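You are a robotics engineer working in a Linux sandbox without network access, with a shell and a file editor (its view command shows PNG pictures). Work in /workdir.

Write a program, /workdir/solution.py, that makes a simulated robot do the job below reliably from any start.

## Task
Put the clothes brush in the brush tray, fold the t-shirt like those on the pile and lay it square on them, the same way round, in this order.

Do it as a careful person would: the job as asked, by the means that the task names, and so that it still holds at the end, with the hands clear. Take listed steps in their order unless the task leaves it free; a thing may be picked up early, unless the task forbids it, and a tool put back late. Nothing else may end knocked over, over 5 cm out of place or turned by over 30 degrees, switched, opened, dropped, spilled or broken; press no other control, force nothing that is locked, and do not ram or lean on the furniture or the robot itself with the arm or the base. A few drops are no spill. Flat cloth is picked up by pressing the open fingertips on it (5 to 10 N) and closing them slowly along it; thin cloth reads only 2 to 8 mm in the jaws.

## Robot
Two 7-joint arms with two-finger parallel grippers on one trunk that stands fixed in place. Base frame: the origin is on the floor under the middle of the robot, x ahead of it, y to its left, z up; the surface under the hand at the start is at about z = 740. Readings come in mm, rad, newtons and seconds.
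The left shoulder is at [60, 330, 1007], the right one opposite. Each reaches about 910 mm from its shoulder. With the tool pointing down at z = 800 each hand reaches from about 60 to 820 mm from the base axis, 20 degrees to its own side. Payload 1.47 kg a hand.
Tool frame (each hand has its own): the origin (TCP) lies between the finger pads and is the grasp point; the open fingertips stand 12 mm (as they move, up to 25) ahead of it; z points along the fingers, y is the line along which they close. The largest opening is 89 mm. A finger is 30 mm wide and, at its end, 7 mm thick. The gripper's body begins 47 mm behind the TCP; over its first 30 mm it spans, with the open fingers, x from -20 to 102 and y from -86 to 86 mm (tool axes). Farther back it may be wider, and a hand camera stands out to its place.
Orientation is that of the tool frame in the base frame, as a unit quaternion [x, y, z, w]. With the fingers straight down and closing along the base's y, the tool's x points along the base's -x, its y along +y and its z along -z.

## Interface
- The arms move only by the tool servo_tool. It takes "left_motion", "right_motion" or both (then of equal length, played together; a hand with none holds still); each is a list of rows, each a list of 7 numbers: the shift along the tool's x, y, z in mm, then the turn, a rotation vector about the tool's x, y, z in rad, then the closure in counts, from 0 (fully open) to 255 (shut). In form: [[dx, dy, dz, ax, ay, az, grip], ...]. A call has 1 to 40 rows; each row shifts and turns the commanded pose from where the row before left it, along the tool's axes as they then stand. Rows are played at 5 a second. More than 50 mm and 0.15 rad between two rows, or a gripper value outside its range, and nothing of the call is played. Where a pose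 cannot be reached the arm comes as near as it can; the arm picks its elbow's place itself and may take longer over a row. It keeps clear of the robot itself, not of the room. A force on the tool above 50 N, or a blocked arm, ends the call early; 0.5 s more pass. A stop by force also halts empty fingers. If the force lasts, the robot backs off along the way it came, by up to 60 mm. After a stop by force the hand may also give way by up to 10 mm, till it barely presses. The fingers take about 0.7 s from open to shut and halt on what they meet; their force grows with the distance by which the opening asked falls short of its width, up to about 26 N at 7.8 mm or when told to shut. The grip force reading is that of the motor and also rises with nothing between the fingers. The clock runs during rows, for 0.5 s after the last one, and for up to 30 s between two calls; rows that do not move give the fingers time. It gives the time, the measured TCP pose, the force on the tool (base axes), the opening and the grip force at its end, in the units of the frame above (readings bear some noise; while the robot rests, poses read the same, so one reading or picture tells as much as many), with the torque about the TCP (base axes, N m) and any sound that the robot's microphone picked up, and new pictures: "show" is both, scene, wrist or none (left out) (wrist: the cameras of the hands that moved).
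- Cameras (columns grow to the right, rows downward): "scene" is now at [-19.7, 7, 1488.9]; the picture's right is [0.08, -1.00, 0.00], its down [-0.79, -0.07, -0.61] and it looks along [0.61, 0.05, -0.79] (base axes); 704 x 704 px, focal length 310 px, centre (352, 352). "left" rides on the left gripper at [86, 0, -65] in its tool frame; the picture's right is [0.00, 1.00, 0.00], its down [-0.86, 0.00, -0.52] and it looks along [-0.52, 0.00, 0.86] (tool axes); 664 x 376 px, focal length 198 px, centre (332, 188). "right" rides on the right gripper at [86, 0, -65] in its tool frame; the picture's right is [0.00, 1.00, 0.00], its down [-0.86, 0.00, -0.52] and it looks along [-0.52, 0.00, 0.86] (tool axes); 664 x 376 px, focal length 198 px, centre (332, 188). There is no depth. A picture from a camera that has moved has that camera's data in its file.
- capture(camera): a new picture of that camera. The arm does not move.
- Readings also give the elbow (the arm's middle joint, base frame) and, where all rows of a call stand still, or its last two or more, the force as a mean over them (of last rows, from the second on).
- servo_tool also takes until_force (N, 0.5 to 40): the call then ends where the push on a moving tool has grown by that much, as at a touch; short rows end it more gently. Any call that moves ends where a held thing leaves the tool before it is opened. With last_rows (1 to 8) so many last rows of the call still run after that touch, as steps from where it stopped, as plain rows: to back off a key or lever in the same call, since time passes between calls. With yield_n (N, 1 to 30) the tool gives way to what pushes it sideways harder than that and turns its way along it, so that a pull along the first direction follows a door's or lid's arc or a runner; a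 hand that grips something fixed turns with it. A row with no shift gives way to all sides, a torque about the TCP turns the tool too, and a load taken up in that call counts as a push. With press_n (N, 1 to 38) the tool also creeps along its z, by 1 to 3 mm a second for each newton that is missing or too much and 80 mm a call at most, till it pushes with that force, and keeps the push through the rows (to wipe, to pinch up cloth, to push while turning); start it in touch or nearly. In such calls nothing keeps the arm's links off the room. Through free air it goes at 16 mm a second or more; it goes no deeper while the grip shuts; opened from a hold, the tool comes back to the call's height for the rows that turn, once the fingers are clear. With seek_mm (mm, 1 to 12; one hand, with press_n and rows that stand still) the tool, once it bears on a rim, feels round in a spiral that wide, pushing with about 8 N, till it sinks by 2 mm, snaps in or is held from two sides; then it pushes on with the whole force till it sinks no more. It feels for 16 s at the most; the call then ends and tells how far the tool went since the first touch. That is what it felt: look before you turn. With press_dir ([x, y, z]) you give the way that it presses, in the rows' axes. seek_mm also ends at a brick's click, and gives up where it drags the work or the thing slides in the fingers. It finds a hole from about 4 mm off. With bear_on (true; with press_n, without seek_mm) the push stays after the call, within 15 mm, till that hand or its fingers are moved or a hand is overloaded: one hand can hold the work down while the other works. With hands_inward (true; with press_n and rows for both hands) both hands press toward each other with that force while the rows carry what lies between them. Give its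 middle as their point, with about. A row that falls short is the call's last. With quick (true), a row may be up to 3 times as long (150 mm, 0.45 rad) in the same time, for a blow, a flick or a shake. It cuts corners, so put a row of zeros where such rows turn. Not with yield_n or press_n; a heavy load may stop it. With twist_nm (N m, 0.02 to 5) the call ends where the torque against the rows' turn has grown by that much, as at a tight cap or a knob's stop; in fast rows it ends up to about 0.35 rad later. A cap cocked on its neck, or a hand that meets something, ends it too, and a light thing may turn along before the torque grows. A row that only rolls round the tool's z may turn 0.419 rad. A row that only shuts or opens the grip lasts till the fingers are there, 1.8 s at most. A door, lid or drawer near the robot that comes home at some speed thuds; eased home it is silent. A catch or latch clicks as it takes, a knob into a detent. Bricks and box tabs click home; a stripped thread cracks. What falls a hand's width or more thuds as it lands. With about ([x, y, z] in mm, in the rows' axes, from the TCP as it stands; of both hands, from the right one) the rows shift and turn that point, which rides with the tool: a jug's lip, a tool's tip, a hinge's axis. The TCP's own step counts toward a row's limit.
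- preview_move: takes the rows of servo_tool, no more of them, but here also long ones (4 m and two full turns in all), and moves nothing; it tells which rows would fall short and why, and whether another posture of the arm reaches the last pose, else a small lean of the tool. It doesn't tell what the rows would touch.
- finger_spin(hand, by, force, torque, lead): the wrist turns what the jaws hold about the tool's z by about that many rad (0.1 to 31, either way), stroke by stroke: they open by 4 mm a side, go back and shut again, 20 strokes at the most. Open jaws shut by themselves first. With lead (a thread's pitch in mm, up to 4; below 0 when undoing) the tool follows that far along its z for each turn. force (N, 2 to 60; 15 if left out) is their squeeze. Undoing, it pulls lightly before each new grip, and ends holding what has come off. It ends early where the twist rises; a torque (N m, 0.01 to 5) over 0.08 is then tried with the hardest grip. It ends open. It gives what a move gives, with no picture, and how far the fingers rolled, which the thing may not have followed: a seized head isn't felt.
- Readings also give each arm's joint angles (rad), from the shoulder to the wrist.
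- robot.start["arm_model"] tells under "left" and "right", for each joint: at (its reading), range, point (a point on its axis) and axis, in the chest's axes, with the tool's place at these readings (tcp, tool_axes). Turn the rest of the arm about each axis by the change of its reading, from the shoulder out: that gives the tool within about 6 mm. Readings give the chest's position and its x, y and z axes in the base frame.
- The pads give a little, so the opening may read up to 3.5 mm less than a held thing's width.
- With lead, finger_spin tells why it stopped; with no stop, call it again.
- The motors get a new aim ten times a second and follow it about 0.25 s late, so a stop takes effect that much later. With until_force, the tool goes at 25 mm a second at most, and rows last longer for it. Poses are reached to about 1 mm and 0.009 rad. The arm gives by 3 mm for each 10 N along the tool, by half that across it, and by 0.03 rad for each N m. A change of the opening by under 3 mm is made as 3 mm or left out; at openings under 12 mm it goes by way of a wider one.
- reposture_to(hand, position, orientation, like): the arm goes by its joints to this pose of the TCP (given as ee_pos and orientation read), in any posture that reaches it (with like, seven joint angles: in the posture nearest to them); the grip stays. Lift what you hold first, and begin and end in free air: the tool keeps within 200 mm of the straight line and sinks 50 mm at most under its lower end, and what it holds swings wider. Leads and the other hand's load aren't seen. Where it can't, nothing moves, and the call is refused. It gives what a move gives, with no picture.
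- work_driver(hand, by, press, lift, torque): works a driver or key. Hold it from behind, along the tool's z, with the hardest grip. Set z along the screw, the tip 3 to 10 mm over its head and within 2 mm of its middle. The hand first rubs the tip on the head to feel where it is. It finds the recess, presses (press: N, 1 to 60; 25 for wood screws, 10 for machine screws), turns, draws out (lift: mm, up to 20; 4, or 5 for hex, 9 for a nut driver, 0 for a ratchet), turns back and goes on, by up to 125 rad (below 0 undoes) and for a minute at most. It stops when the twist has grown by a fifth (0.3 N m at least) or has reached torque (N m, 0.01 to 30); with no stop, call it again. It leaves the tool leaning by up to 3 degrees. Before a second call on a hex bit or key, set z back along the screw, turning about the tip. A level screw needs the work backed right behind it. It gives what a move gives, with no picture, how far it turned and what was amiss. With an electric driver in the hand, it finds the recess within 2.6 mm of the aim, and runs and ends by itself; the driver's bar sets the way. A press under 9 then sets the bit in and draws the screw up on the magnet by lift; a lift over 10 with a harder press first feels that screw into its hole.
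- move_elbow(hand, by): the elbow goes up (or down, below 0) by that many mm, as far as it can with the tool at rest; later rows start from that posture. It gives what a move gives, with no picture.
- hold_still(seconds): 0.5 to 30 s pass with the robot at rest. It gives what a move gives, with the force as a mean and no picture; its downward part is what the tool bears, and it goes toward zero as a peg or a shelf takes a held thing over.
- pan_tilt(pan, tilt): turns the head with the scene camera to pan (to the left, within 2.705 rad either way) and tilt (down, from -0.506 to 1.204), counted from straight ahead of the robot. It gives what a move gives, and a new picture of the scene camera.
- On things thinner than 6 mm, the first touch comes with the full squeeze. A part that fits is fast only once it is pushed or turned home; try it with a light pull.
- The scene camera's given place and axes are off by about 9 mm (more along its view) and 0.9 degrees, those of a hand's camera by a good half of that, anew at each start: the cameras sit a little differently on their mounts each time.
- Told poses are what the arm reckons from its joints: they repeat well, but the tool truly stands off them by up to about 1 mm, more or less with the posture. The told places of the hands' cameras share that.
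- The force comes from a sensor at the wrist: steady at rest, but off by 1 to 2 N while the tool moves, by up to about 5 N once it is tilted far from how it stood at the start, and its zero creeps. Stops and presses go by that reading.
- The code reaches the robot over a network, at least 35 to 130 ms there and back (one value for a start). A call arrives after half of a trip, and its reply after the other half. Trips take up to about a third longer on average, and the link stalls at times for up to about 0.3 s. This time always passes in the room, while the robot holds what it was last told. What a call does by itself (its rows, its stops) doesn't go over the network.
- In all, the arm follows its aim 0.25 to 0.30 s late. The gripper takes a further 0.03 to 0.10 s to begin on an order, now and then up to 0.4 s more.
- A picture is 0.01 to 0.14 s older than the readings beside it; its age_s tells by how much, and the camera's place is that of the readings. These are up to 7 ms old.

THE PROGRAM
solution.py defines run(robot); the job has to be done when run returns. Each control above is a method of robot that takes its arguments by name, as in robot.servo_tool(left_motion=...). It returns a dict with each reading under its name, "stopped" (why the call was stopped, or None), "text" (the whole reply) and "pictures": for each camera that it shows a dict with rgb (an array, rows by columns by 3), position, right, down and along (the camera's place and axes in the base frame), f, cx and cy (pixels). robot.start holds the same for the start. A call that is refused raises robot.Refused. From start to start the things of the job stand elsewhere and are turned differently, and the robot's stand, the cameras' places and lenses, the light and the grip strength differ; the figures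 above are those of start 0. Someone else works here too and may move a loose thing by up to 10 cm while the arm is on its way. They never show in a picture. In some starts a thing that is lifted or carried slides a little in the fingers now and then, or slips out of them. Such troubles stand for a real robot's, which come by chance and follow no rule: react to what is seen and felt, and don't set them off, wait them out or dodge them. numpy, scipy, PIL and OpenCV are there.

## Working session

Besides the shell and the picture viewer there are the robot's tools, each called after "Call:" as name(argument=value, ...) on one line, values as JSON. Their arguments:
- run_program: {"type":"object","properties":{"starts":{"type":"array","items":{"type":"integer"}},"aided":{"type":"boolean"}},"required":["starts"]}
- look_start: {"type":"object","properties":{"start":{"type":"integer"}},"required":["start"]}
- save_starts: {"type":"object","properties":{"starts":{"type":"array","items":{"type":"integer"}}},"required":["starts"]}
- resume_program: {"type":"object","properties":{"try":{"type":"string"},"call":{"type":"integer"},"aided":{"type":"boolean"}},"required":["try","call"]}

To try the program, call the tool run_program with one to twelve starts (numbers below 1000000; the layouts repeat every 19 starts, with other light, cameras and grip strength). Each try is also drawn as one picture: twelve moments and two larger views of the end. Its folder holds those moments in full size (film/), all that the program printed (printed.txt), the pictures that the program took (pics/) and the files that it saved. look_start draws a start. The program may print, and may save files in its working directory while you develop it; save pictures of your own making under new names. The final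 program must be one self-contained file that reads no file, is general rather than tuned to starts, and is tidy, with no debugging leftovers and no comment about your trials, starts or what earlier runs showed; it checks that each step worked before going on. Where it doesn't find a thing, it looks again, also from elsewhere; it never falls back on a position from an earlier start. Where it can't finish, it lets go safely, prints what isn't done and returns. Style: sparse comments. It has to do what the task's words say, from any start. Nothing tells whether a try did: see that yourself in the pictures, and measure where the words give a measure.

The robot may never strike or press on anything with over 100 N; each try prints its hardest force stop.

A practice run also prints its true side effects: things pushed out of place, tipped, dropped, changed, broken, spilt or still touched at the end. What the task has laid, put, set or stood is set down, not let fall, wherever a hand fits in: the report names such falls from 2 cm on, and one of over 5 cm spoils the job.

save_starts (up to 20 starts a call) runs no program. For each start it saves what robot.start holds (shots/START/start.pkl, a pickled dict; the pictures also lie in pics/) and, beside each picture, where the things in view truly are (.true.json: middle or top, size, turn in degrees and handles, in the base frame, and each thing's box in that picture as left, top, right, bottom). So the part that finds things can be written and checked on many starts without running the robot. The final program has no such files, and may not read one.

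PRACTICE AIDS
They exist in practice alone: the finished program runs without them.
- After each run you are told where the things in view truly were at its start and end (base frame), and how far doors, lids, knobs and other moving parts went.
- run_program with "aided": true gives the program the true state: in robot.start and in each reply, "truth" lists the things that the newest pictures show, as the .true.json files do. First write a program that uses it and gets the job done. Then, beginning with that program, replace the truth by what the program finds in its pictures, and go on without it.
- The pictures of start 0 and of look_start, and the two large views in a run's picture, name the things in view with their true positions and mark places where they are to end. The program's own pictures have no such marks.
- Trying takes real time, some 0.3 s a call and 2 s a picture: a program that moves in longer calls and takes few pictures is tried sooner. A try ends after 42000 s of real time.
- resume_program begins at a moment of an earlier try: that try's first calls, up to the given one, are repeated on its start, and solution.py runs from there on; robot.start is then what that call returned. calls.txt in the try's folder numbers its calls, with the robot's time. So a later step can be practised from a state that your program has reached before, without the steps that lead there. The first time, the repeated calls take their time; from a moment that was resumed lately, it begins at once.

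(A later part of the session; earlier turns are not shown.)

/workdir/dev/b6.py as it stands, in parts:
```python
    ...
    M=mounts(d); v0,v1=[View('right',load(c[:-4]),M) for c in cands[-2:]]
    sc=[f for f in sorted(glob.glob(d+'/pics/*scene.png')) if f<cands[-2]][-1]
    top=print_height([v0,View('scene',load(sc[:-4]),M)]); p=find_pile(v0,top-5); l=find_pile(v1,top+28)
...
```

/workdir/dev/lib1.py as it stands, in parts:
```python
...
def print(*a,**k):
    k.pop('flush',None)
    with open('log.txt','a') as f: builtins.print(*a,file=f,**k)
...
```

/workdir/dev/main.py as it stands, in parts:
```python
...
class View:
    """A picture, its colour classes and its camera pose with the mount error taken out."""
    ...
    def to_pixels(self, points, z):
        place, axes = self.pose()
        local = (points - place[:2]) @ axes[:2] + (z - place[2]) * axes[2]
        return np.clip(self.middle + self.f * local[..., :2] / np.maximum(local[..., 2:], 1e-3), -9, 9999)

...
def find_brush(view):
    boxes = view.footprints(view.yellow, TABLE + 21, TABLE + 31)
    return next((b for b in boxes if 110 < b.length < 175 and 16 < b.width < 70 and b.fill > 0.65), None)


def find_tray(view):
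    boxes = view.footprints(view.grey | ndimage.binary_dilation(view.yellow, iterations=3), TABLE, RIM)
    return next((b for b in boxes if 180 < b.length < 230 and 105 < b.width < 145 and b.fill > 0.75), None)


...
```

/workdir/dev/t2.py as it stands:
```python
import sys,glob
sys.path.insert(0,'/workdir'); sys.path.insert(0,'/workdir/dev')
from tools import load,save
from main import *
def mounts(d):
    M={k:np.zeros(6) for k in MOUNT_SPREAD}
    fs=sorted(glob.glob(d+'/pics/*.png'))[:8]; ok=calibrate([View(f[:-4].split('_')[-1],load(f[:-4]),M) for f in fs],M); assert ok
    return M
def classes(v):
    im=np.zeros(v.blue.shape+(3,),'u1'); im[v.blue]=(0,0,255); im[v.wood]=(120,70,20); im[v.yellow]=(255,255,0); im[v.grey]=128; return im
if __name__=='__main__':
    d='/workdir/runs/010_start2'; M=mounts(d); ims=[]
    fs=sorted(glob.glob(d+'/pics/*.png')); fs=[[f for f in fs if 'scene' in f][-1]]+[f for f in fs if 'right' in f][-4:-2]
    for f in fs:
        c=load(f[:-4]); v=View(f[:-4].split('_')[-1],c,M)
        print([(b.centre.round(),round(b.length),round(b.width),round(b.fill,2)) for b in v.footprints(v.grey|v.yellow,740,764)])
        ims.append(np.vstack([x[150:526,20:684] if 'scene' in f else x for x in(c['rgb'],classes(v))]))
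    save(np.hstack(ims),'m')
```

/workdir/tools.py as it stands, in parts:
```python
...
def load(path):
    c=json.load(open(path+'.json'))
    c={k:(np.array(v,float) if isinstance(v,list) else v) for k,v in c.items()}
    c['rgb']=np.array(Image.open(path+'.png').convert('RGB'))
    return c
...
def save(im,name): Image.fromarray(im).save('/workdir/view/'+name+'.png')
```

Call:
run_program(starts=[212,213,214,215,216,217,218,219,220,221,222,223])

```text
start 212: the program ran to its end; ended at 314 s after 149 calls; force stops 0; side effects: none; picture: runs/021_start212/film.png
truly, at the start (base frame, mm): clothes brush middle [351.0, 616.0, 756.0], turned 147.0 degrees; brush tray top [742.0, -282.0, 744.0], turned -53.0 degrees; blue t-shirt middle [565.0, 220.0, 742.0], its own corners (two of the hem, then the upper outer ends) [[198.0, -29.0, 742.0], [198.0, 469.0, 742.0], [748.0, 582.0, 741.0], [747.0, -142.0, 741.0]], the middle of its top edge [878.0, 220.0, 742.0], 100% lying open; folded blue t-shirt middle [391.0, -272.0, 769.0], turned -89.0 degrees; folded blue t-shirt middle [397.0, -268.0, 749.0], turned -91.0 degrees
truly, at the end (base frame, mm): clothes brush middle [744.0, -283.0, 760.0], turned 126.0 degrees; brush tray top [742.0, -282.0, 744.0], turned -53.0 degrees; blue t-shirt middle [376.0, -273.0, 794.0], its own corners (two of the hem, then the upper outer ends) [[495.0, -157.0, 791.0], [488.0, -353.0, 785.0], [442.0, -241.0, 787.0], [471.0, -284.0, 787.0]], the middle of its top edge [571.0, -270.0, 780.0], 30% lying open; folded blue t-shirt middle [391.0, -272.0, 769.0], turned -89.0 degrees; folded blue t-shirt middle [397.0, -268.0, 749.0], turned -91.0 degrees
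Edges beyond those of the pile (collar, fold, left, right): 3, 7, 12, -1 mm
Size over that of the pile (mean length, width): -0, 13 mm
Done: the brush is in the tray and the folded shirt lies on the pile.

start 213: the program ran to its end; ended at 326 s after 165 calls; force stops 0; side effects: none; picture: runs/021_start213/film.png
truly, at the start (base frame, mm): clothes brush middle [405.0, 485.0, 756.0], turned 151.0 degrees; brush tray top [740.0, -472.0, 744.0], turned -86.0 degrees; blue t-shirt middle [565.0, 70.0, 742.0], its own corners (two of the hem, then the upper outer ends) [[198.0, -179.0, 742.0], [198.0, 319.0, 742.0], [748.0, 432.0, 741.0], [747.0, -292.0, 741.0]], the middle of its top edge [878.0, 70.0, 742.0], 100% lying open; folded blue t-shirt middle [389.0, -421.0, 769.0], turned -90.0 degrees; folded blue t-shirt middle [394.0, -418.0, 749.0], turned -93.0 degrees
truly, at the end (base frame, mm): clothes brush middle [739.0, -471.0, 760.0], turned 94.0 degrees; brush tray top [740.0, -472.0, 744.0], turned -86.0 degrees; blue t-shirt middle [379.0, -427.0, 795.0], its own corners (two of the hem, then the upper outer ends) [[501.0, -343.0, 790.0], [496.0, -499.0, 789.0], [453.0, -402.0, 784.0], [480.0, -448.0, 791.0]], the middle of its top edge [561.0, -426.0, 785.0], 28% lying open; folded blue t-shirt middle [389.0, -421.0, 769.0], turned -90.0 degrees; folded blue t-shirt middle [394.0, -418.0, 749.0], turned -93.0 degrees
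Edges beyond those of the pile (collar, fold, left, right): 9, 1, -9, 5 mm
Size over that of the pile (mean length, width): 5, -2 mm
Done: the brush is in the tray and the folded shirt lies on the pile.

start 214: the program ran to its end; ended at 308 s after 149 calls; force stops 0; side effects: none; picture: runs/021_start214/film.png
truly, at the start (base frame, mm): clothes brush middle [514.0, 483.0, 756.0], turned 21.0 degrees; brush tray top [689.0, -372.0, 744.0], turned -80.0 degrees; blue t-shirt middle [565.0, 170.0, 742.0], its own corners (two of the hem, then the upper outer ends) [[198.0, -79.0, 742.0], [198.0, 419.0, 742.0], [748.0, 532.0, 741.0], [747.0, -192.0, 741.0]], the middle of its top edge [878.0, 170.0, 742.0], 100% lying open; folded blue t-shirt middle [389.0, -340.0, 769.0], turned -89.0 degrees; folded blue t-shirt middle [395.0, -336.0, 749.0], turned -92.0 degrees; brush tray middle [689.0, -372.0, 752.0], turned -80.0 degrees
truly, at the end (base frame, mm): clothes brush middle [690.0, -374.0, 760.0], turned -80.0 degrees; brush tray top [689.0, -372.0, 744.0], turned -80.0 degrees; blue t-shirt middle [374.0, -342.0, 795.0], its own corners (two of the hem, then the upper outer ends) [[501.0, -267.0, 790.0], [496.0, -435.0, 787.0], [446.0, -328.0, 784.0], [477.0, -329.0, 799.0]], the middle of its top edge [566.0, -342.0, 781.0], 29% lying open; folded blue t-shirt middle [389.0, -340.0, 769.0], turned -89.0 degrees; folded blue t-shirt middle [395.0, -336.0, 749.0], turned -92.0 degrees
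Edges beyond those of the pile (collar, fold, left, right): 5, 7, -6, 5 mm
Size over that of the pile (mean length, width): 2, -0 mm
Done: the brush is in the tray and the folded shirt lies on the pile.

start 215: the program ran to its end; ended at 307 s after 149 calls; force stops 0; side effects: none; picture: runs/021_start215/film.png
truly, at the start (base frame, mm): clothes brush middle [326.0, 409.0, 756.0], turned 1.0 degrees; brush tray top [760.0, -391.0, 744.0], turned -64.0 degrees; blue t-shirt middle [565.0, 120.0, 742.0], its own corners (two of the hem, then the upper outer ends) [[198.0, -129.0, 742.0], [198.0, 369.0, 742.0], [748.0, 482.0, 741.0], [747.0, -242.0, 741.0]], the middle of its top edge [878.0, 120.0, 742.0], 100% lying open; folded blue t-shirt middle [391.0, -375.0, 769.0], turned -89.0 degrees; folded blue t-shirt middle [397.0, -370.0, 749.0], turned -91.0 degrees
truly, at the end (base frame, mm): clothes brush middle [760.0, -389.0, 760.0], turned -64.0 degrees; brush tray top [760.0, -391.0, 744.0], turned -64.0 degrees; blue t-shirt middle [376.0, -378.0, 794.0], its own corners (two of the hem, then the upper outer ends) [[488.0, -321.0, 790.0], [490.0, -432.0, 791.0], [449.0, -370.0, 790.0], [478.0, -371.0, 794.0]], the middle of its top edge [572.0, -391.0, 781.0], 29% lying open; folded blue t-shirt middle [391.0, -375.0, 769.0], turned -89.0 degrees; folded blue t-shirt middle [397.0, -370.0, 749.0], turned -91.0 degrees
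Edges beyond those of the pile (collar, fold, left, right): 2, 6, -8, 4 mm
Size over that of the pile (mean length, width): 14, -9 mm
Done: the brush is in the tray and the folded shirt lies on the pile.

start 216: the program ran to its end; ended at 333 s after 165 calls; force stops 0; side effects: none; picture: runs/021_start216/film.png
truly, at the start (base frame, mm): clothes brush middle [429.0, 494.0, 756.0], turned 49.0 degrees; brush tray top [687.0, -448.0, 744.0], turned -90.0 degrees; blue t-shirt middle [565.0, 70.0, 742.0], its own corners (two of the hem, then the upper outer ends) [[198.0, -179.0, 742.0], [198.0, 319.0, 742.0], [748.0, 432.0, 741.0], [747.0, -292.0, 741.0]], the middle of its top edge [878.0, 70.0, 742.0], 100% lying open; folded blue t-shirt middle [391.0, -422.0, 769.0], turned -89.0 degrees; folded blue t-shirt middle [397.0, -418.0, 749.0], turned -91.0 degrees
truly, at the end (base frame, mm): clothes brush middle [687.0, -448.0, 760.0], turned -90.0 degrees; brush tray top [687.0, -448.0, 744.0], turned -90.0 degrees; blue t-shirt middle [378.0, -425.0, 796.0], its own corners (two of the hem, then the upper outer ends) [[480.0, -376.0, 791.0], [478.0, -497.0, 791.0], [448.0, -414.0, 782.0], [486.0, -410.0, 792.0]], the middle of its top edge [580.0, -425.0, 778.0], 30% lying open; folded blue t-shirt middle [391.0, -422.0, 769.0], turned -89.0 degrees; folded blue t-shirt middle [397.0, -418.0, 749.0], turned -91.0 degrees; brush tray middle [687.0, -448.0, 752.0], turned -90.0 degrees
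Edges beyond those of the pile (collar, fold, left, right): 7, 5, -6, 2 mm
Size over that of the pile (mean length, width): 16, -4 mm
Done: the brush is in the tray and the folded shirt lies on the pile.

start 217: the program ran to its end; ended at 305 s after 149 calls; force stops 0; side effects: none; picture: runs/021_start217/film.png
truly, at the start (base frame, mm): clothes brush middle [552.0, 560.0, 756.0], turned 1.0 degrees; brush tray top [772.0, -346.0, 744.0], turned -126.0 degrees; blue t-shirt middle [565.0, 170.0, 742.0], its own corners (two of the hem, then the upper outer ends) [[198.0, -79.0, 742.0], [198.0, 419.0, 742.0], [748.0, 532.0, 741.0], [747.0, -192.0, 741.0]], the middle of its top edge [878.0, 170.0, 742.0], 100% lying open; folded blue t-shirt middle [391.0, -322.0, 769.0], turned -89.0 degrees; folded blue t-shirt middle [397.0, -318.0, 749.0], turned -91.0 degrees
truly, at the end (base frame, mm): clothes brush middle [779.0, -344.0, 760.0], turned -125.0 degrees; brush tray top [772.0, -346.0, 744.0], turned -126.0 degrees; blue t-shirt middle [386.0, -325.0, 793.0], its own corners (two of the hem, then the upper outer ends) [[511.0, -235.0, 792.0], [520.0, -399.0, 790.0], [468.0, -312.0, 790.0], [478.0, -348.0, 797.0]], the middle of its top edge [573.0, -325.0, 779.0], 29% lying open; folded blue t-shirt middle [391.0, -322.0, 769.0], turned -89.0 degrees; folded blue t-shirt middle [397.0, -318.0, 749.0], turned -91.0 degrees
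Edges beyond those of the pile (collar, fold, left, right): -1, -0, -0, -2 mm
Size over that of the pile (mean length, width): -1, -0 mm
Done: the brush is in the tray and the folded shirt lies on the pile.

start 218: the program ran to its end; ended at 305 s after 149 calls; force stops 0; side effects: none; picture: runs/021_start218/film.png
truly, at the start (base frame, mm): clothes brush middle [416.0, 485.0, 756.0], turned 19.0 degrees; brush tray top [732.0, -372.0, 744.0], turned -111.0 degrees; blue t-shirt middle [565.0, 170.0, 742.0], its own corners (two of the hem, then the upper outer ends) [[198.0, -79.0, 742.0], [198.0, 419.0, 742.0], [748.0, 532.0, 741.0], [747.0, -192.0, 741.0]], the middle of its top edge [878.0, 170.0, 742.0], 100% lying open; folded blue t-shirt middle [391.0, -322.0, 769.0], turned -89.0 degrees; folded blue t-shirt middle [397.0, -318.0, 749.0], turned -91.0 degrees
truly, at the end (base frame, mm): clothes brush middle [733.0, -373.0, 760.0], turned -111.0 degrees; brush tray top [732.0, -372.0, 744.0], turned -111.0 degrees; blue t-shirt middle [376.0, -328.0, 795.0], its own corners (two of the hem, then the upper outer ends) [[486.0, -273.0, 788.0], [493.0, -395.0, 791.0], [458.0, -303.0, 791.0], [480.0, -334.0, 803.0]], the middle of its top edge [570.0, -347.0, 781.0], 29% lying open; folded blue t-shirt middle [391.0, -322.0, 769.0], turned -89.0 degrees; folded blue t-shirt middle [397.0, -318.0, 749.0], turned -91.0 degrees
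Edges beyond those of the pile (collar, fold, left, right): 7, 5, -7, 8 mm
Size over that of the pile (mean length, width): 8, -3 mm
Done: the brush is in the tray and the folded shirt lies on the pile.

start 219: the program ran to its end; ended at 323 s after 149 calls; force stops 0; side effects: none; picture: runs/021_start219/film.png
truly, at the start (base frame, mm): clothes brush middle [487.0, 500.0, 756.0], turned -23.0 degrees; brush tray top [684.0, -395.0, 744.0], turned -82.0 degrees; blue t-shirt middle [565.0, 120.0, 742.0], its own corners (two of the hem, then the upper outer ends) [[198.0, -129.0, 742.0], [198.0, 369.0, 742.0], [748.0, 482.0, 741.0], [747.0, -242.0, 741.0]], the middle of its top edge [878.0, 120.0, 742.0], 100% lying open; folded blue t-shirt middle [391.0, -372.0, 769.0], turned -89.0 degrees; folded blue t-shirt middle [397.0, -368.0, 749.0], turned -91.0 degrees
truly, at the end (base frame, mm): clothes brush middle [687.0, -397.0, 760.0], turned -82.0 degrees; brush tray top [684.0, -395.0, 744.0], turned -82.0 degrees; blue t-shirt middle [377.0, -380.0, 793.0], its own corners (two of the hem, then the upper outer ends) [[504.0, -289.0, 792.0], [498.0, -438.0, 787.0], [441.0, -343.0, 792.0], [476.0, -402.0, 800.0]], the middle of its top edge [566.0, -385.0, 781.0], 29% lying open; folded blue t-shirt middle [391.0, -372.0, 769.0], turned -89.0 degrees; folded blue t-shirt middle [397.0, -368.0, 749.0], turned -91.0 degrees
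Edges beyond those of the pile (collar, fold, left, right): 6, 8, -5, 7 mm
Size over that of the pile (mean length, width): 7, 4 mm
Done: the brush is in the tray and the folded shirt lies on the pile.

start 220: the program ran to its end; ended at 314 s after 149 calls; force stops 0; side effects: none; picture: runs/021_start220/film.png
truly, at the start (base frame, mm): clothes brush middle [540.0, 541.0, 756.0], turned -121.0 degrees; brush tray top [697.0, -428.0, 744.0], turned -75.0 degrees; blue t-shirt middle [565.0, 70.0, 742.0], its own corners (two of the hem, then the upper outer ends) [[198.0, -179.0, 742.0], [198.0, 319.0, 742.0], [748.0, 432.0, 741.0], [747.0, -292.0, 741.0]], the middle of its top edge [878.0, 70.0, 742.0], 100% lying open; folded blue t-shirt middle [391.0, -422.0, 769.0], turned -89.0 degrees; folded blue t-shirt middle [397.0, -418.0, 749.0], turned -91.0 degrees
truly, at the end (base frame, mm): clothes brush middle [698.0, -428.0, 760.0], turned 105.0 degrees; brush tray top [697.0, -428.0, 744.0], turned -75.0 degrees; blue t-shirt middle [373.0, -426.0, 795.0], its own corners (two of the hem, then the upper outer ends) [[479.0, -364.0, 790.0], [487.0, -472.0, 789.0], [449.0, -408.0, 796.0], [462.0, -406.0, 807.0]], the middle of its top edge [568.0, -430.0, 781.0], 29% lying open; folded blue t-shirt middle [391.0, -422.0, 769.0], turned -89.0 degrees; folded blue t-shirt middle [397.0, -418.0, 749.0], turned -91.0 degrees
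Edges beyond those of the pile (collar, fold, left, right): 4, 5, -4, 3 mm
Size over that of the pile (mean length, width): 10, -5 mm
Done: the brush is in the tray and the folded shirt lies on the pile.

start 221: the program ran to its end; ended at 314 s after 149 calls; force stops 0; side effects: none; picture: runs/021_start221/film.png
truly, at the start (base frame, mm): clothes brush middle [476.0, 476.0, 756.0], turned -1.0 degrees; brush tray top [757.0, -384.0, 744.0], turned -75.0 degrees; blue t-shirt middle [565.0, 170.0, 742.0], its own corners (two of the hem, then the upper outer ends) [[198.0, -79.0, 742.0], [198.0, 419.0, 742.0], [748.0, 532.0, 741.0], [747.0, -192.0, 741.0]], the middle of its top edge [878.0, 170.0, 742.0], 100% lying open; folded blue t-shirt middle [391.0, -322.0, 769.0], turned -89.0 degrees; folded blue t-shirt middle [397.0, -318.0, 749.0], turned -91.0 degrees
truly, at the end (base frame, mm): clothes brush middle [760.0, -385.0, 760.0], turned -76.0 degrees; brush tray top [757.0, -384.0, 744.0], turned -75.0 degrees; blue t-shirt middle [377.0, -327.0, 794.0], its own corners (two of the hem, then the upper outer ends) [[494.0, -257.0, 791.0], [509.0, -382.0, 783.0], [456.0, -296.0, 786.0], [475.0, -332.0, 802.0]], the middle of its top edge [573.0, -339.0, 781.0], 29% lying open; folded blue t-shirt middle [391.0, -322.0, 769.0], turned -89.0 degrees; folded blue t-shirt middle [397.0, -318.0, 749.0], turned -91.0 degrees
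Edges beyond those of the pile (collar, fold, left, right): 5, 4, -7, 5 mm
Size over that of the pile (mean length, width): 8, -1 mm
Done: the brush is in the tray and the folded shirt lies on the pile.

start 222: the program ran to its end; ended at 308 s after 149 calls; force stops 0; side effects: none; picture: runs/021_start222/film.png
truly, at the start (base frame, mm): clothes brush middle [338.0, 502.0, 756.0], turned 176.0 degrees; brush tray top [708.0, -484.0, 744.0], turned -84.0 degrees; blue t-shirt middle [565.0, 70.0, 742.0], its own corners (two of the hem, then the upper outer ends) [[198.0, -179.0, 742.0], [198.0, 319.0, 742.0], [748.0, 432.0, 741.0], [747.0, -292.0, 741.0]], the middle of its top edge [878.0, 70.0, 742.0], 100% lying open; folded blue t-shirt middle [391.0, -422.0, 769.0], turned -89.0 degrees
truly, at the end (base frame, mm): clothes brush middle [711.0, -484.0, 760.0], turned 95.0 degrees; brush tray top [708.0, -484.0, 744.0], turned -84.0 degrees; blue t-shirt middle [381.0, -424.0, 795.0], its own corners (two of the hem, then the upper outer ends) [[497.0, -360.0, 790.0], [499.0, -513.0, 791.0], [447.0, -402.0, 786.0], [483.0, -435.0, 795.0]], the middle of its top edge [571.0, -413.0, 780.0], 29% lying open; folded blue t-shirt middle [391.0, -422.0, 769.0], turned -89.0 degrees; folded blue t-shirt middle [397.0, -418.0, 749.0], turned -91.0 degrees
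Edges beyond those of the pile (collar, fold, left, right): 9, 5, -4, -2 mm
Size over that of the pile (mean length, width): 12, -5 mm
Done: the brush is in the tray and the folded shirt lies on the pile.

start 223: the program ran to its end; ended at 329 s after 149 calls; force stops 0; side effects: none; picture: runs/021_start223/film.png
truly, at the start (base frame, mm): clothes brush middle [353.0, 587.0, 756.0], turned 2.0 degrees; brush tray top [742.0, -323.0, 744.0], turned -114.0 degrees; blue t-shirt middle [565.0, 220.0, 742.0], its own corners (two of the hem, then the upper outer ends) [[198.0, -29.0, 742.0], [198.0, 469.0, 742.0], [748.0, 582.0, 741.0], [747.0, -142.0, 741.0]], the middle of its top edge [878.0, 220.0, 742.0], 100% lying open; folded blue t-shirt middle [388.0, -267.0, 769.0], turned -89.0 degrees; folded blue t-shirt middle [393.0, -264.0, 749.0], turned -92.0 degrees; brush tray middle [742.0, -323.0, 752.0], turned -114.0 degrees
truly, at the end (base frame, mm): clothes brush middle [744.0, -323.0, 760.0], turned -114.0 degrees; brush tray top [742.0, -323.0, 744.0], turned -114.0 degrees; blue t-shirt middle [373.0, -270.0, 794.0], its own corners (two of the hem, then the upper outer ends) [[490.0, -199.0, 786.0], [481.0, -327.0, 794.0], [447.0, -249.0, 786.0], [484.0, -285.0, 802.0]], the middle of its top edge [565.0, -278.0, 781.0], 28% lying open; folded blue t-shirt middle [388.0, -267.0, 769.0], turned -89.0 degrees; folded blue t-shirt middle [393.0, -264.0, 749.0], turned -92.0 degrees
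Edges beyond those of the pile (collar, fold, left, right): 8, 7, -6, -3 mm
Size over that of the pile (mean length, width): 10, -9 mm
Done: the brush is in the tray and the folded shirt lies on the pile.
```

```bash
cd /workdir/dev; z=797 python final.py 021 212 213 214 215 216 217 218 219 220 221 222 223; cp ../view/m.png ../view/final021.png; python - <<'E'
from t2 import *
T=[]
for s in range(212,224):
    im=cv2.imread(f'/workdir/runs/021_start{s}/film.png')[...,::-1]; d=f'/workdir/runs/021_start{s}'
    c=load(sorted(glob.glob(d+'/pics/*scene.png'))[-1][:-4]); M=mounts(d); v=View('scene',c,M); p=find_tray(v)
    m=v.to_pixels(p.centre+[-190,20],760).round().astype(int); h=int(85*c['f']/310)
    t=cv2.resize(c['rgb'][m[1]-h+10:m[1]+h+25,m[0]-h:m[0]+h+15],(400,400),interpolation=cv2.INTER_CUBIC); cv2.putText(t,str(s),(5,15),0,.5,(255,255,255),1); T.append(t)
save(np.vstack([np.hstack(T[i:i+4]) for i in range(0,12,4)]),'m')
E
for s in 213 216; do echo $s; sed -n 20,66p ../runs/021_start$s/calls.txt | awk '{printf "%s:%s:%s ",$1,$2,substr($4,1,1)}'; echo; done
```

```text
213
20:23.3:s 21:25.7:s 22:27.4:s 23:27.5:c 24:32.7:s 25:34.8:s 26:36.0:s 27:37.2:s 28:40.6:s 29:40.6:c 30:41.6:s 31:41.6:c 32:42.6:s 33:46.3:s 34:46.4:c 35:47.7:s 36:47.8:c 37:49.2:s 38:51.6:s 39:53.3:s 40:53.4:c 41:55.0:s 42:56.5:s 43:57.7:s 44:61.6:s 45:61.7:c 46:63.4:s 47:63.4:c 48:64.3:s 49:67.9:s 50:68.0:c 51:69.3:s 52:69.3:c 53:70.7:s 54:72.9:s 55:74.6:s 56:74.7:c 57:80.2:s 58:80.2:c 59:80.3:c 60:81.5:s 61:84.8:s 62:86.0:s 63:88.0:s 64:90.7:s 65:90.7:c 66:92.4:s 
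216
20:22.6:s 21:25.0:s 22:26.7:s 23:26.8:c 24:32.0:s 25:33.9:s 26:35.1:s 27:37.0:s 28:41.2:s 29:41.3:c 30:43.0:s 31:43.0:c 32:44.0:s 33:47.6:s 34:47.6:c 35:49.0:s 36:49.0:c 37:49.9:s 38:52.3:s 39:54.0:s 40:54.1:c 41:56.2:s 42:57.6:s 43:58.6:s 44:62.3:s 45:62.4:c 46:64.1:s 47:64.2:c 48:65.1:s 49:69.2:s 50:69.3:c 51:71.4:s 52:71.4:c 53:73.1:s 54:75.3:s 55:76.5:s 56:76.5:c 57:81.2:s 58:81.2:c 59:81.3:c 60:82.7:s 61:85.7:s 62:86.9:s 63:88.1:s 64:90.9:s 65:90.9:c 66:91.8:s 
```

View /workdir/view/final021.png

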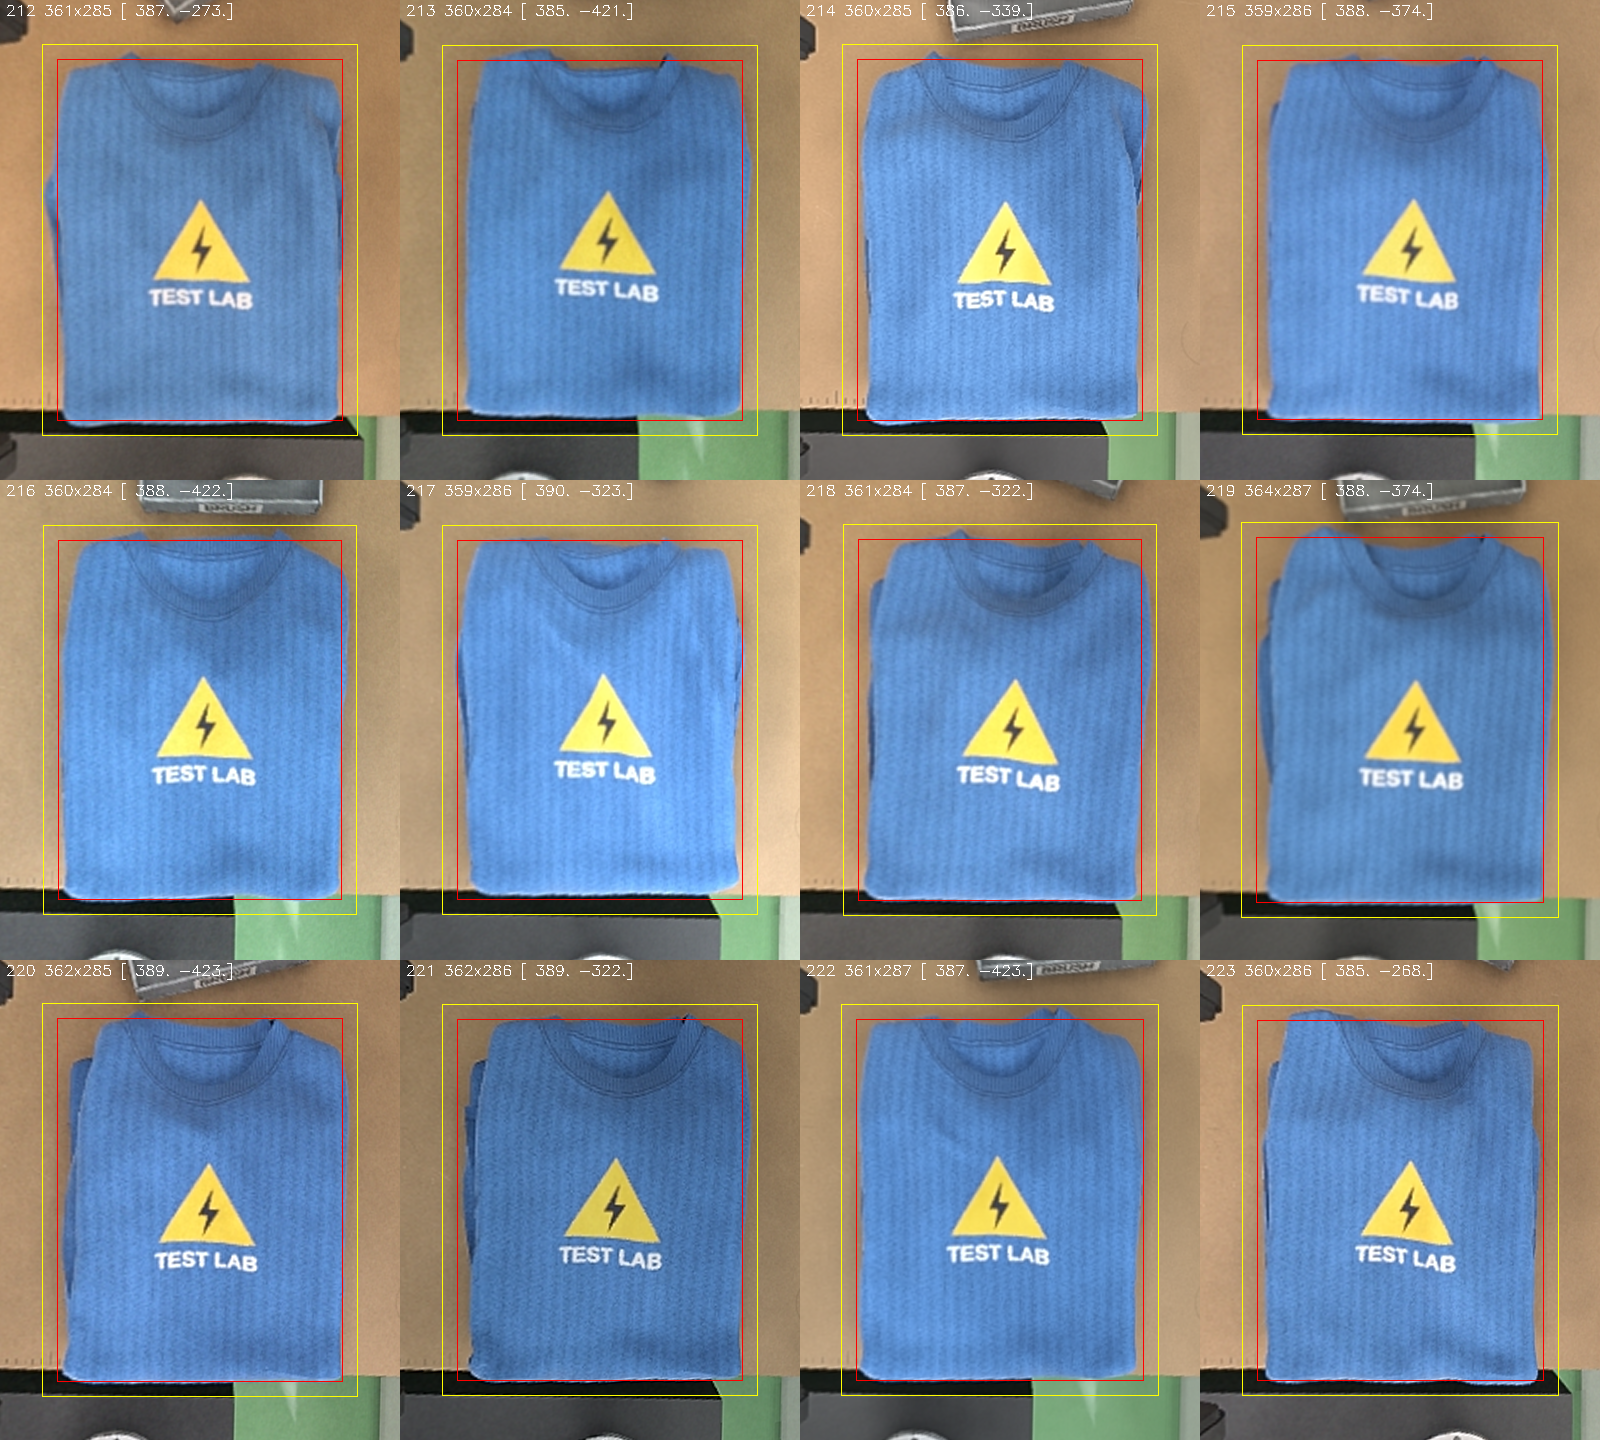

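View /workdir/view/m.png

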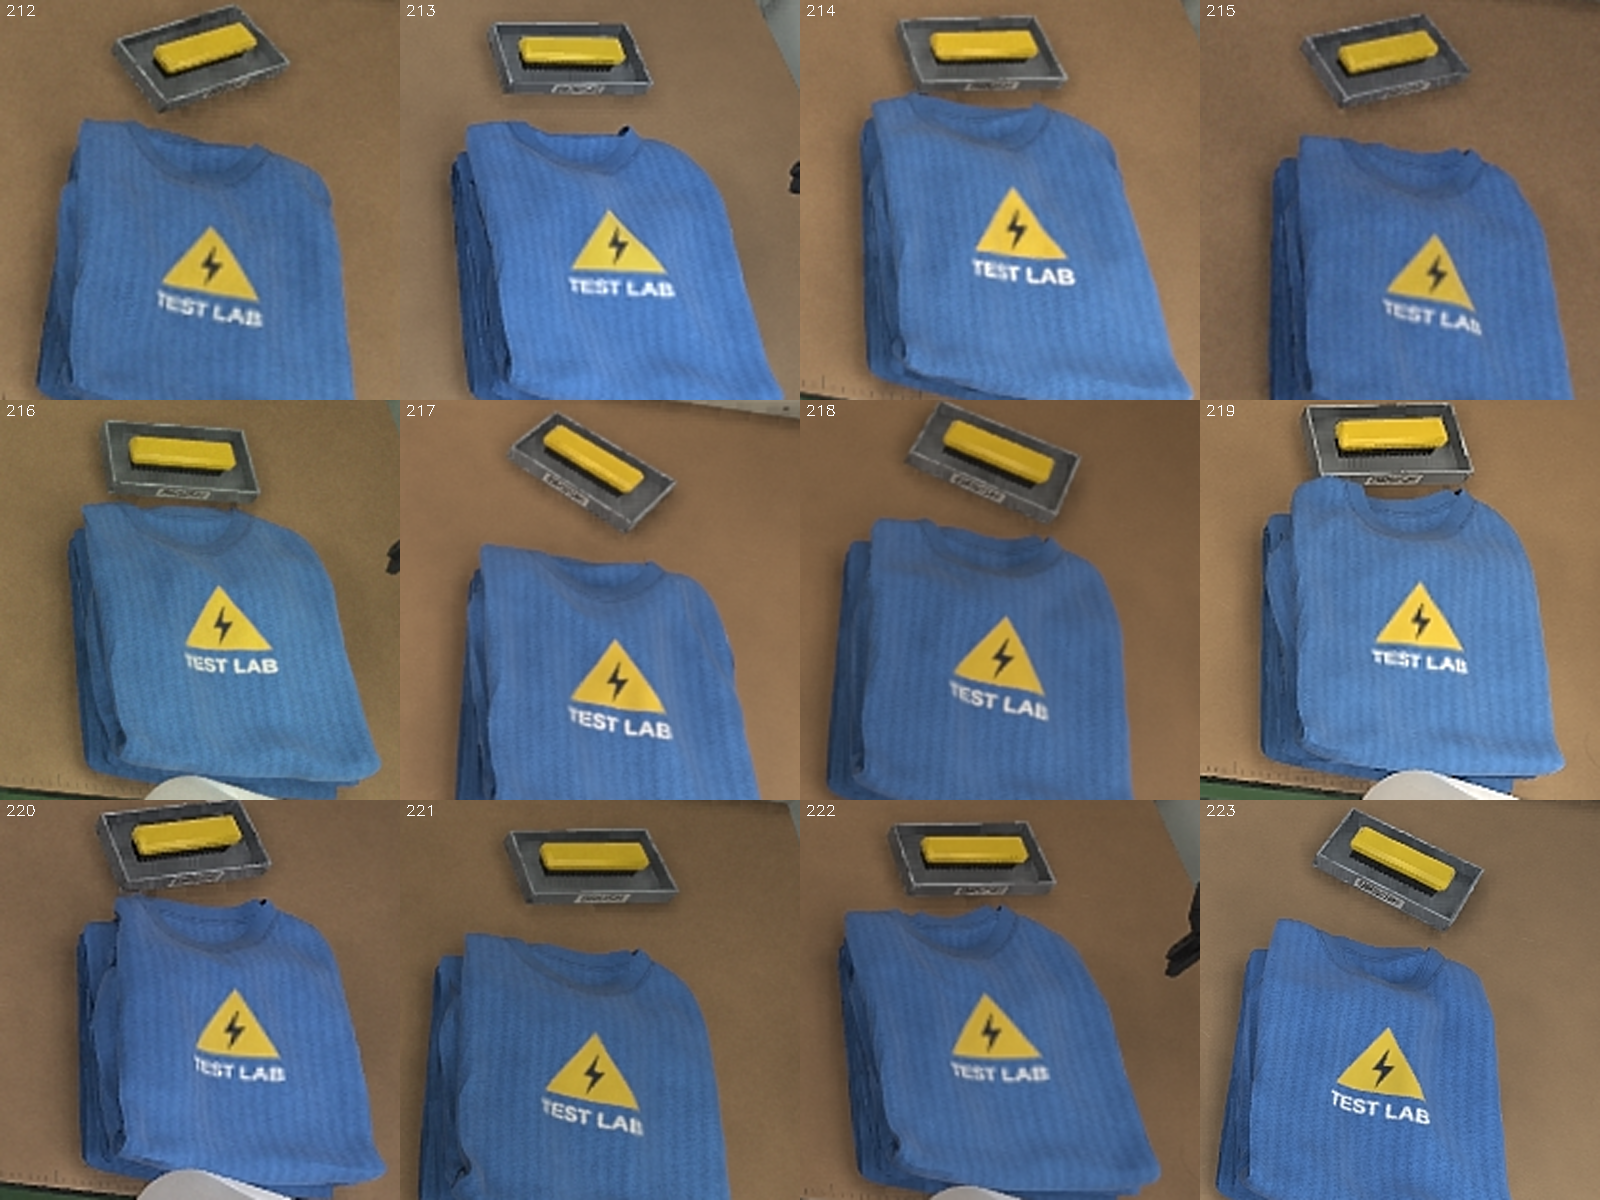

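```bash
cd /workdir/dev; grep -l "lead" *.py | tr '\n' ' '; echo; grep -h -i "lead" f[0-9].py e[0-9].py 2>/dev/null | cut -c1-260 | head; python - <<'E'
from t2 import *
T=[]
for s in (213,216):
    d=f'/workdir/runs/021_start{s}'; M=mounts(d); row=[]
    fs=sorted(glob.glob(d+'/pics/*.png'))
    for f in fs[8:28]:
        cam=f[:-4].split('_')[-1]
        if cam=='scene':
            c=load(f[:-4]); b=find_brush(View(cam,c,M)); print(s,f[-13:-4],b and (b.centre.round().tolist(),round(b.yaw)))
E
```

```text
f3.py main.py main014.py main016.py main018.py main019.py main021.py 
def Ld(l): return [("lead = 12",f"lead = {l}")]
213 014_scene ([402.0, 483.0], -29)
213 016_scene ([403.0, 483.0], -28)
213 034_scene ([595.0, 1.0], 0)
213 036_scene ([595.0, 1.0], 0)
213 053_scene ([600.0, -3.0], 5)
213 055_scene ([600.0, -3.0], 5)
213 077_scene ([740.0, -473.0], -85)
213 079_scene ([738.0, -473.0], -89)
213 081_scene ([738.0, -473.0], -88)
216 014_scene ([426.0, 492.0], 49)
216 016_scene ([426.0, 492.0], 48)
216 034_scene ([597.0, 0.0], 0)
216 036_scene ([597.0, 0.0], 0)
216 053_scene ([613.0, -51.0], -13)
216 055_scene ([613.0, -51.0], -13)
216 077_scene ([688.0, -451.0], -90)
216 079_scene ([688.0, -450.0], 89)
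216 081_scene ([689.0, -450.0], -90)
```

```bash
cd /workdir/dev; cut -c1-330 f3.py | head -14; grep -n "lead =" main0*.py; cd ../runs; ls -d 01[4-8]_* | tr '\n' ' '; echo; for d in 014_* 015_* 016_* 017_* 018_*; do [ -f $d/log.txt ] && python - $d <<'E'
import sys,ast
d=sys.argv[1]; L=[ast.literal_eval(l.strip()[6:]) for l in open(d+'/log.txt') if l.strip().startswith('TRUTH')]
s=[t for t in L if t['name']=='blue t-shirt']; p=[t for t in L if t['name'].startswith('folded') and t['centre'][2]>760]
if s and p and s[-1]['centre'][2]>780: print(d,'neck-pile %+d centre-pile %+d'%(s[-1]['neck'][1]-p[-1]['centre'][1],s[-1]['centre'][1]-p[-1]['centre'][1]),'pile y',p[-1]['centre'][1])
E
done
```

```text
def I(i): return [("package.width / 2 - 28",f"package.width / 2 - {i}")]
def C(c): return [("(40, 50, 65, 80)",f"({c}, 65, 80)")]
def Ld(l): return [("lead = 12",f"lead = {l}")]
PIC=[("outward, 0, 0)]), step=35)","outward, 0, 0)]), step=35); self.view('scene')"),("/ 2]), hold=3)","/ 2]), hold=3); self.view('scene'); self.view('left'); self.view('right')"),
("""for f in np.linspace(1, 0, 15)[1:]]))""","""for f in np.linspace(1, 0, 15)[1:7]])); self.view('scene')
        self.carry(ways([(last + (landing - last) * f, low + (high - low) * f ** 1.15, pile.yaw, f, 1 - f) for f in np.linspace(1, 0, 15)[7:]])); self.view('scene')""")]
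VAR={1:I(28)+C(62),2:I(40),3:I(40)+C(62),6:I(40),17:I(28)+C(62),16:I(28),0:I(28),4:I(40)+C(62),7:I(40),14:I(28),9:I(40)+C(62),13:I(28)+C(62)}
def side_views(G,job):
    a=job.arms
    if job.pile is None: return
    a.home(); job.view('scene'); c=job.pile.centre
    for hand,s in (('right',-1),('left',1)):
        R=G['pointing'](90*s,30,-90*s); P=np.r_[c+[0,s*330],890]-R@G['CAMERA_PLACE']
        a.move({hand:[(P+[0,0,80],R),(P,)]},hold=1); job.view(hand); a.shift([hand],[0,0,100])
main014.py:793:        lead = 12
main016.py:794:        lead = 12
main018.py:798:        lead = 10
main019.py:814:        lead = 10
main021.py:819:        lead = 10
014_start0 014_start1 014_start13 014_start14 014_start16 014_start17 014_start2 014_start3 014_start4 014_start6 014_start7 014_start9 016_start100 016_start101 016_start102 016_start103 016_start104 016_start105 016_start106 016_start107 016_start108 016_start109 016_start110 016_start111 018_start112 018_start113 018_start114 018_start115 018_start116 018_start117 018_start118 018_start119 018_start120 018_start121 018_start124 018_start128 
014_start0 neck-pile -4 centre-pile -3 pile y -422.0
014_start1 neck-pile -17 centre-pile -4 pile y -369.0
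014_start13 neck-pile +10 centre-pile +3 pile y -422.0
014_start14 neck-pile -13 centre-pile +0 pile y -267.0
014_start16 neck-pile -14 centre-pile -3 pile y -322.0
014_start17 neck-pile -2 centre-pile -3 pile y -322.0
014_start2 neck-pile +2 centre-pile -2 pile y -332.0
014_start3 neck-pile +17 centre-pile +5 pile y -272.0
014_start4 neck-pile -8 centre-pile -3 pile y -421.0
014_start6 neck-pile -7 centre-pile +0 pile y -375.0
014_start7 neck-pile -14 centre-pile -2 pile y -422.0
014_start9 neck-pile +9 centre-pile -4 pile y -322.0
016_start100 neck-pile -13 centre-pile -8 pile y -340.0
016_start101 neck-pile +14 centre-pile -1 pile y -375.0
016_start102 neck-pile -25 centre-pile -9 pile y -422.0
016_start103 neck-pile +4 centre-pile -2 pile y -322.0
016_start104 neck-pile +3 centre-pile -3 pile y -322.0
016_start105 neck-pile +6 centre-pile +2 pile y -372.0
016_start106 neck-pile -12 centre-pile -3 pile y -422.0
016_start107 neck-pile +23 centre-pile +0 pile y -322.0
016_start108 neck-pile -3 centre-pile -1 pile y -422.0
016_start109 neck-pile -52 centre-pile -10 pile y -267.0
016_start110 neck-pile -15 centre-pile -6 pile y -322.0
016_start111 neck-pile -3 centre-pile -4 pile y -322.0
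018_start112 neck-pile +3 centre-pile +1 pile y -322.0
018_start113 neck-pile +7 centre-pile -3 pile y -387.0
018_start114 neck-pile -15 centre-pile -4 pile y -422.0
018_start115 neck-pile -8 centre-pile -5 pile y -369.0
018_start116 neck-pile +3 centre-pile -3 pile y -332.0
018_start117 neck-pile +9 centre-pile +2 pile y -272.0
018_start118 neck-pile -9 centre-pile -5 pile y -421.0
018_start119 neck-pile +5 centre-pile +1 pile y -340.0
018_start120 neck-pile +3 centre-pile -3 pile y -375.0
018_start121 neck-pile +2 centre-pile -3 pile y -422.0
018_start124 neck-pile +23 centre-pile +5 pile y -372.0
018_start128 neck-pile -13 centre-pile -2 pile y -267.0
```

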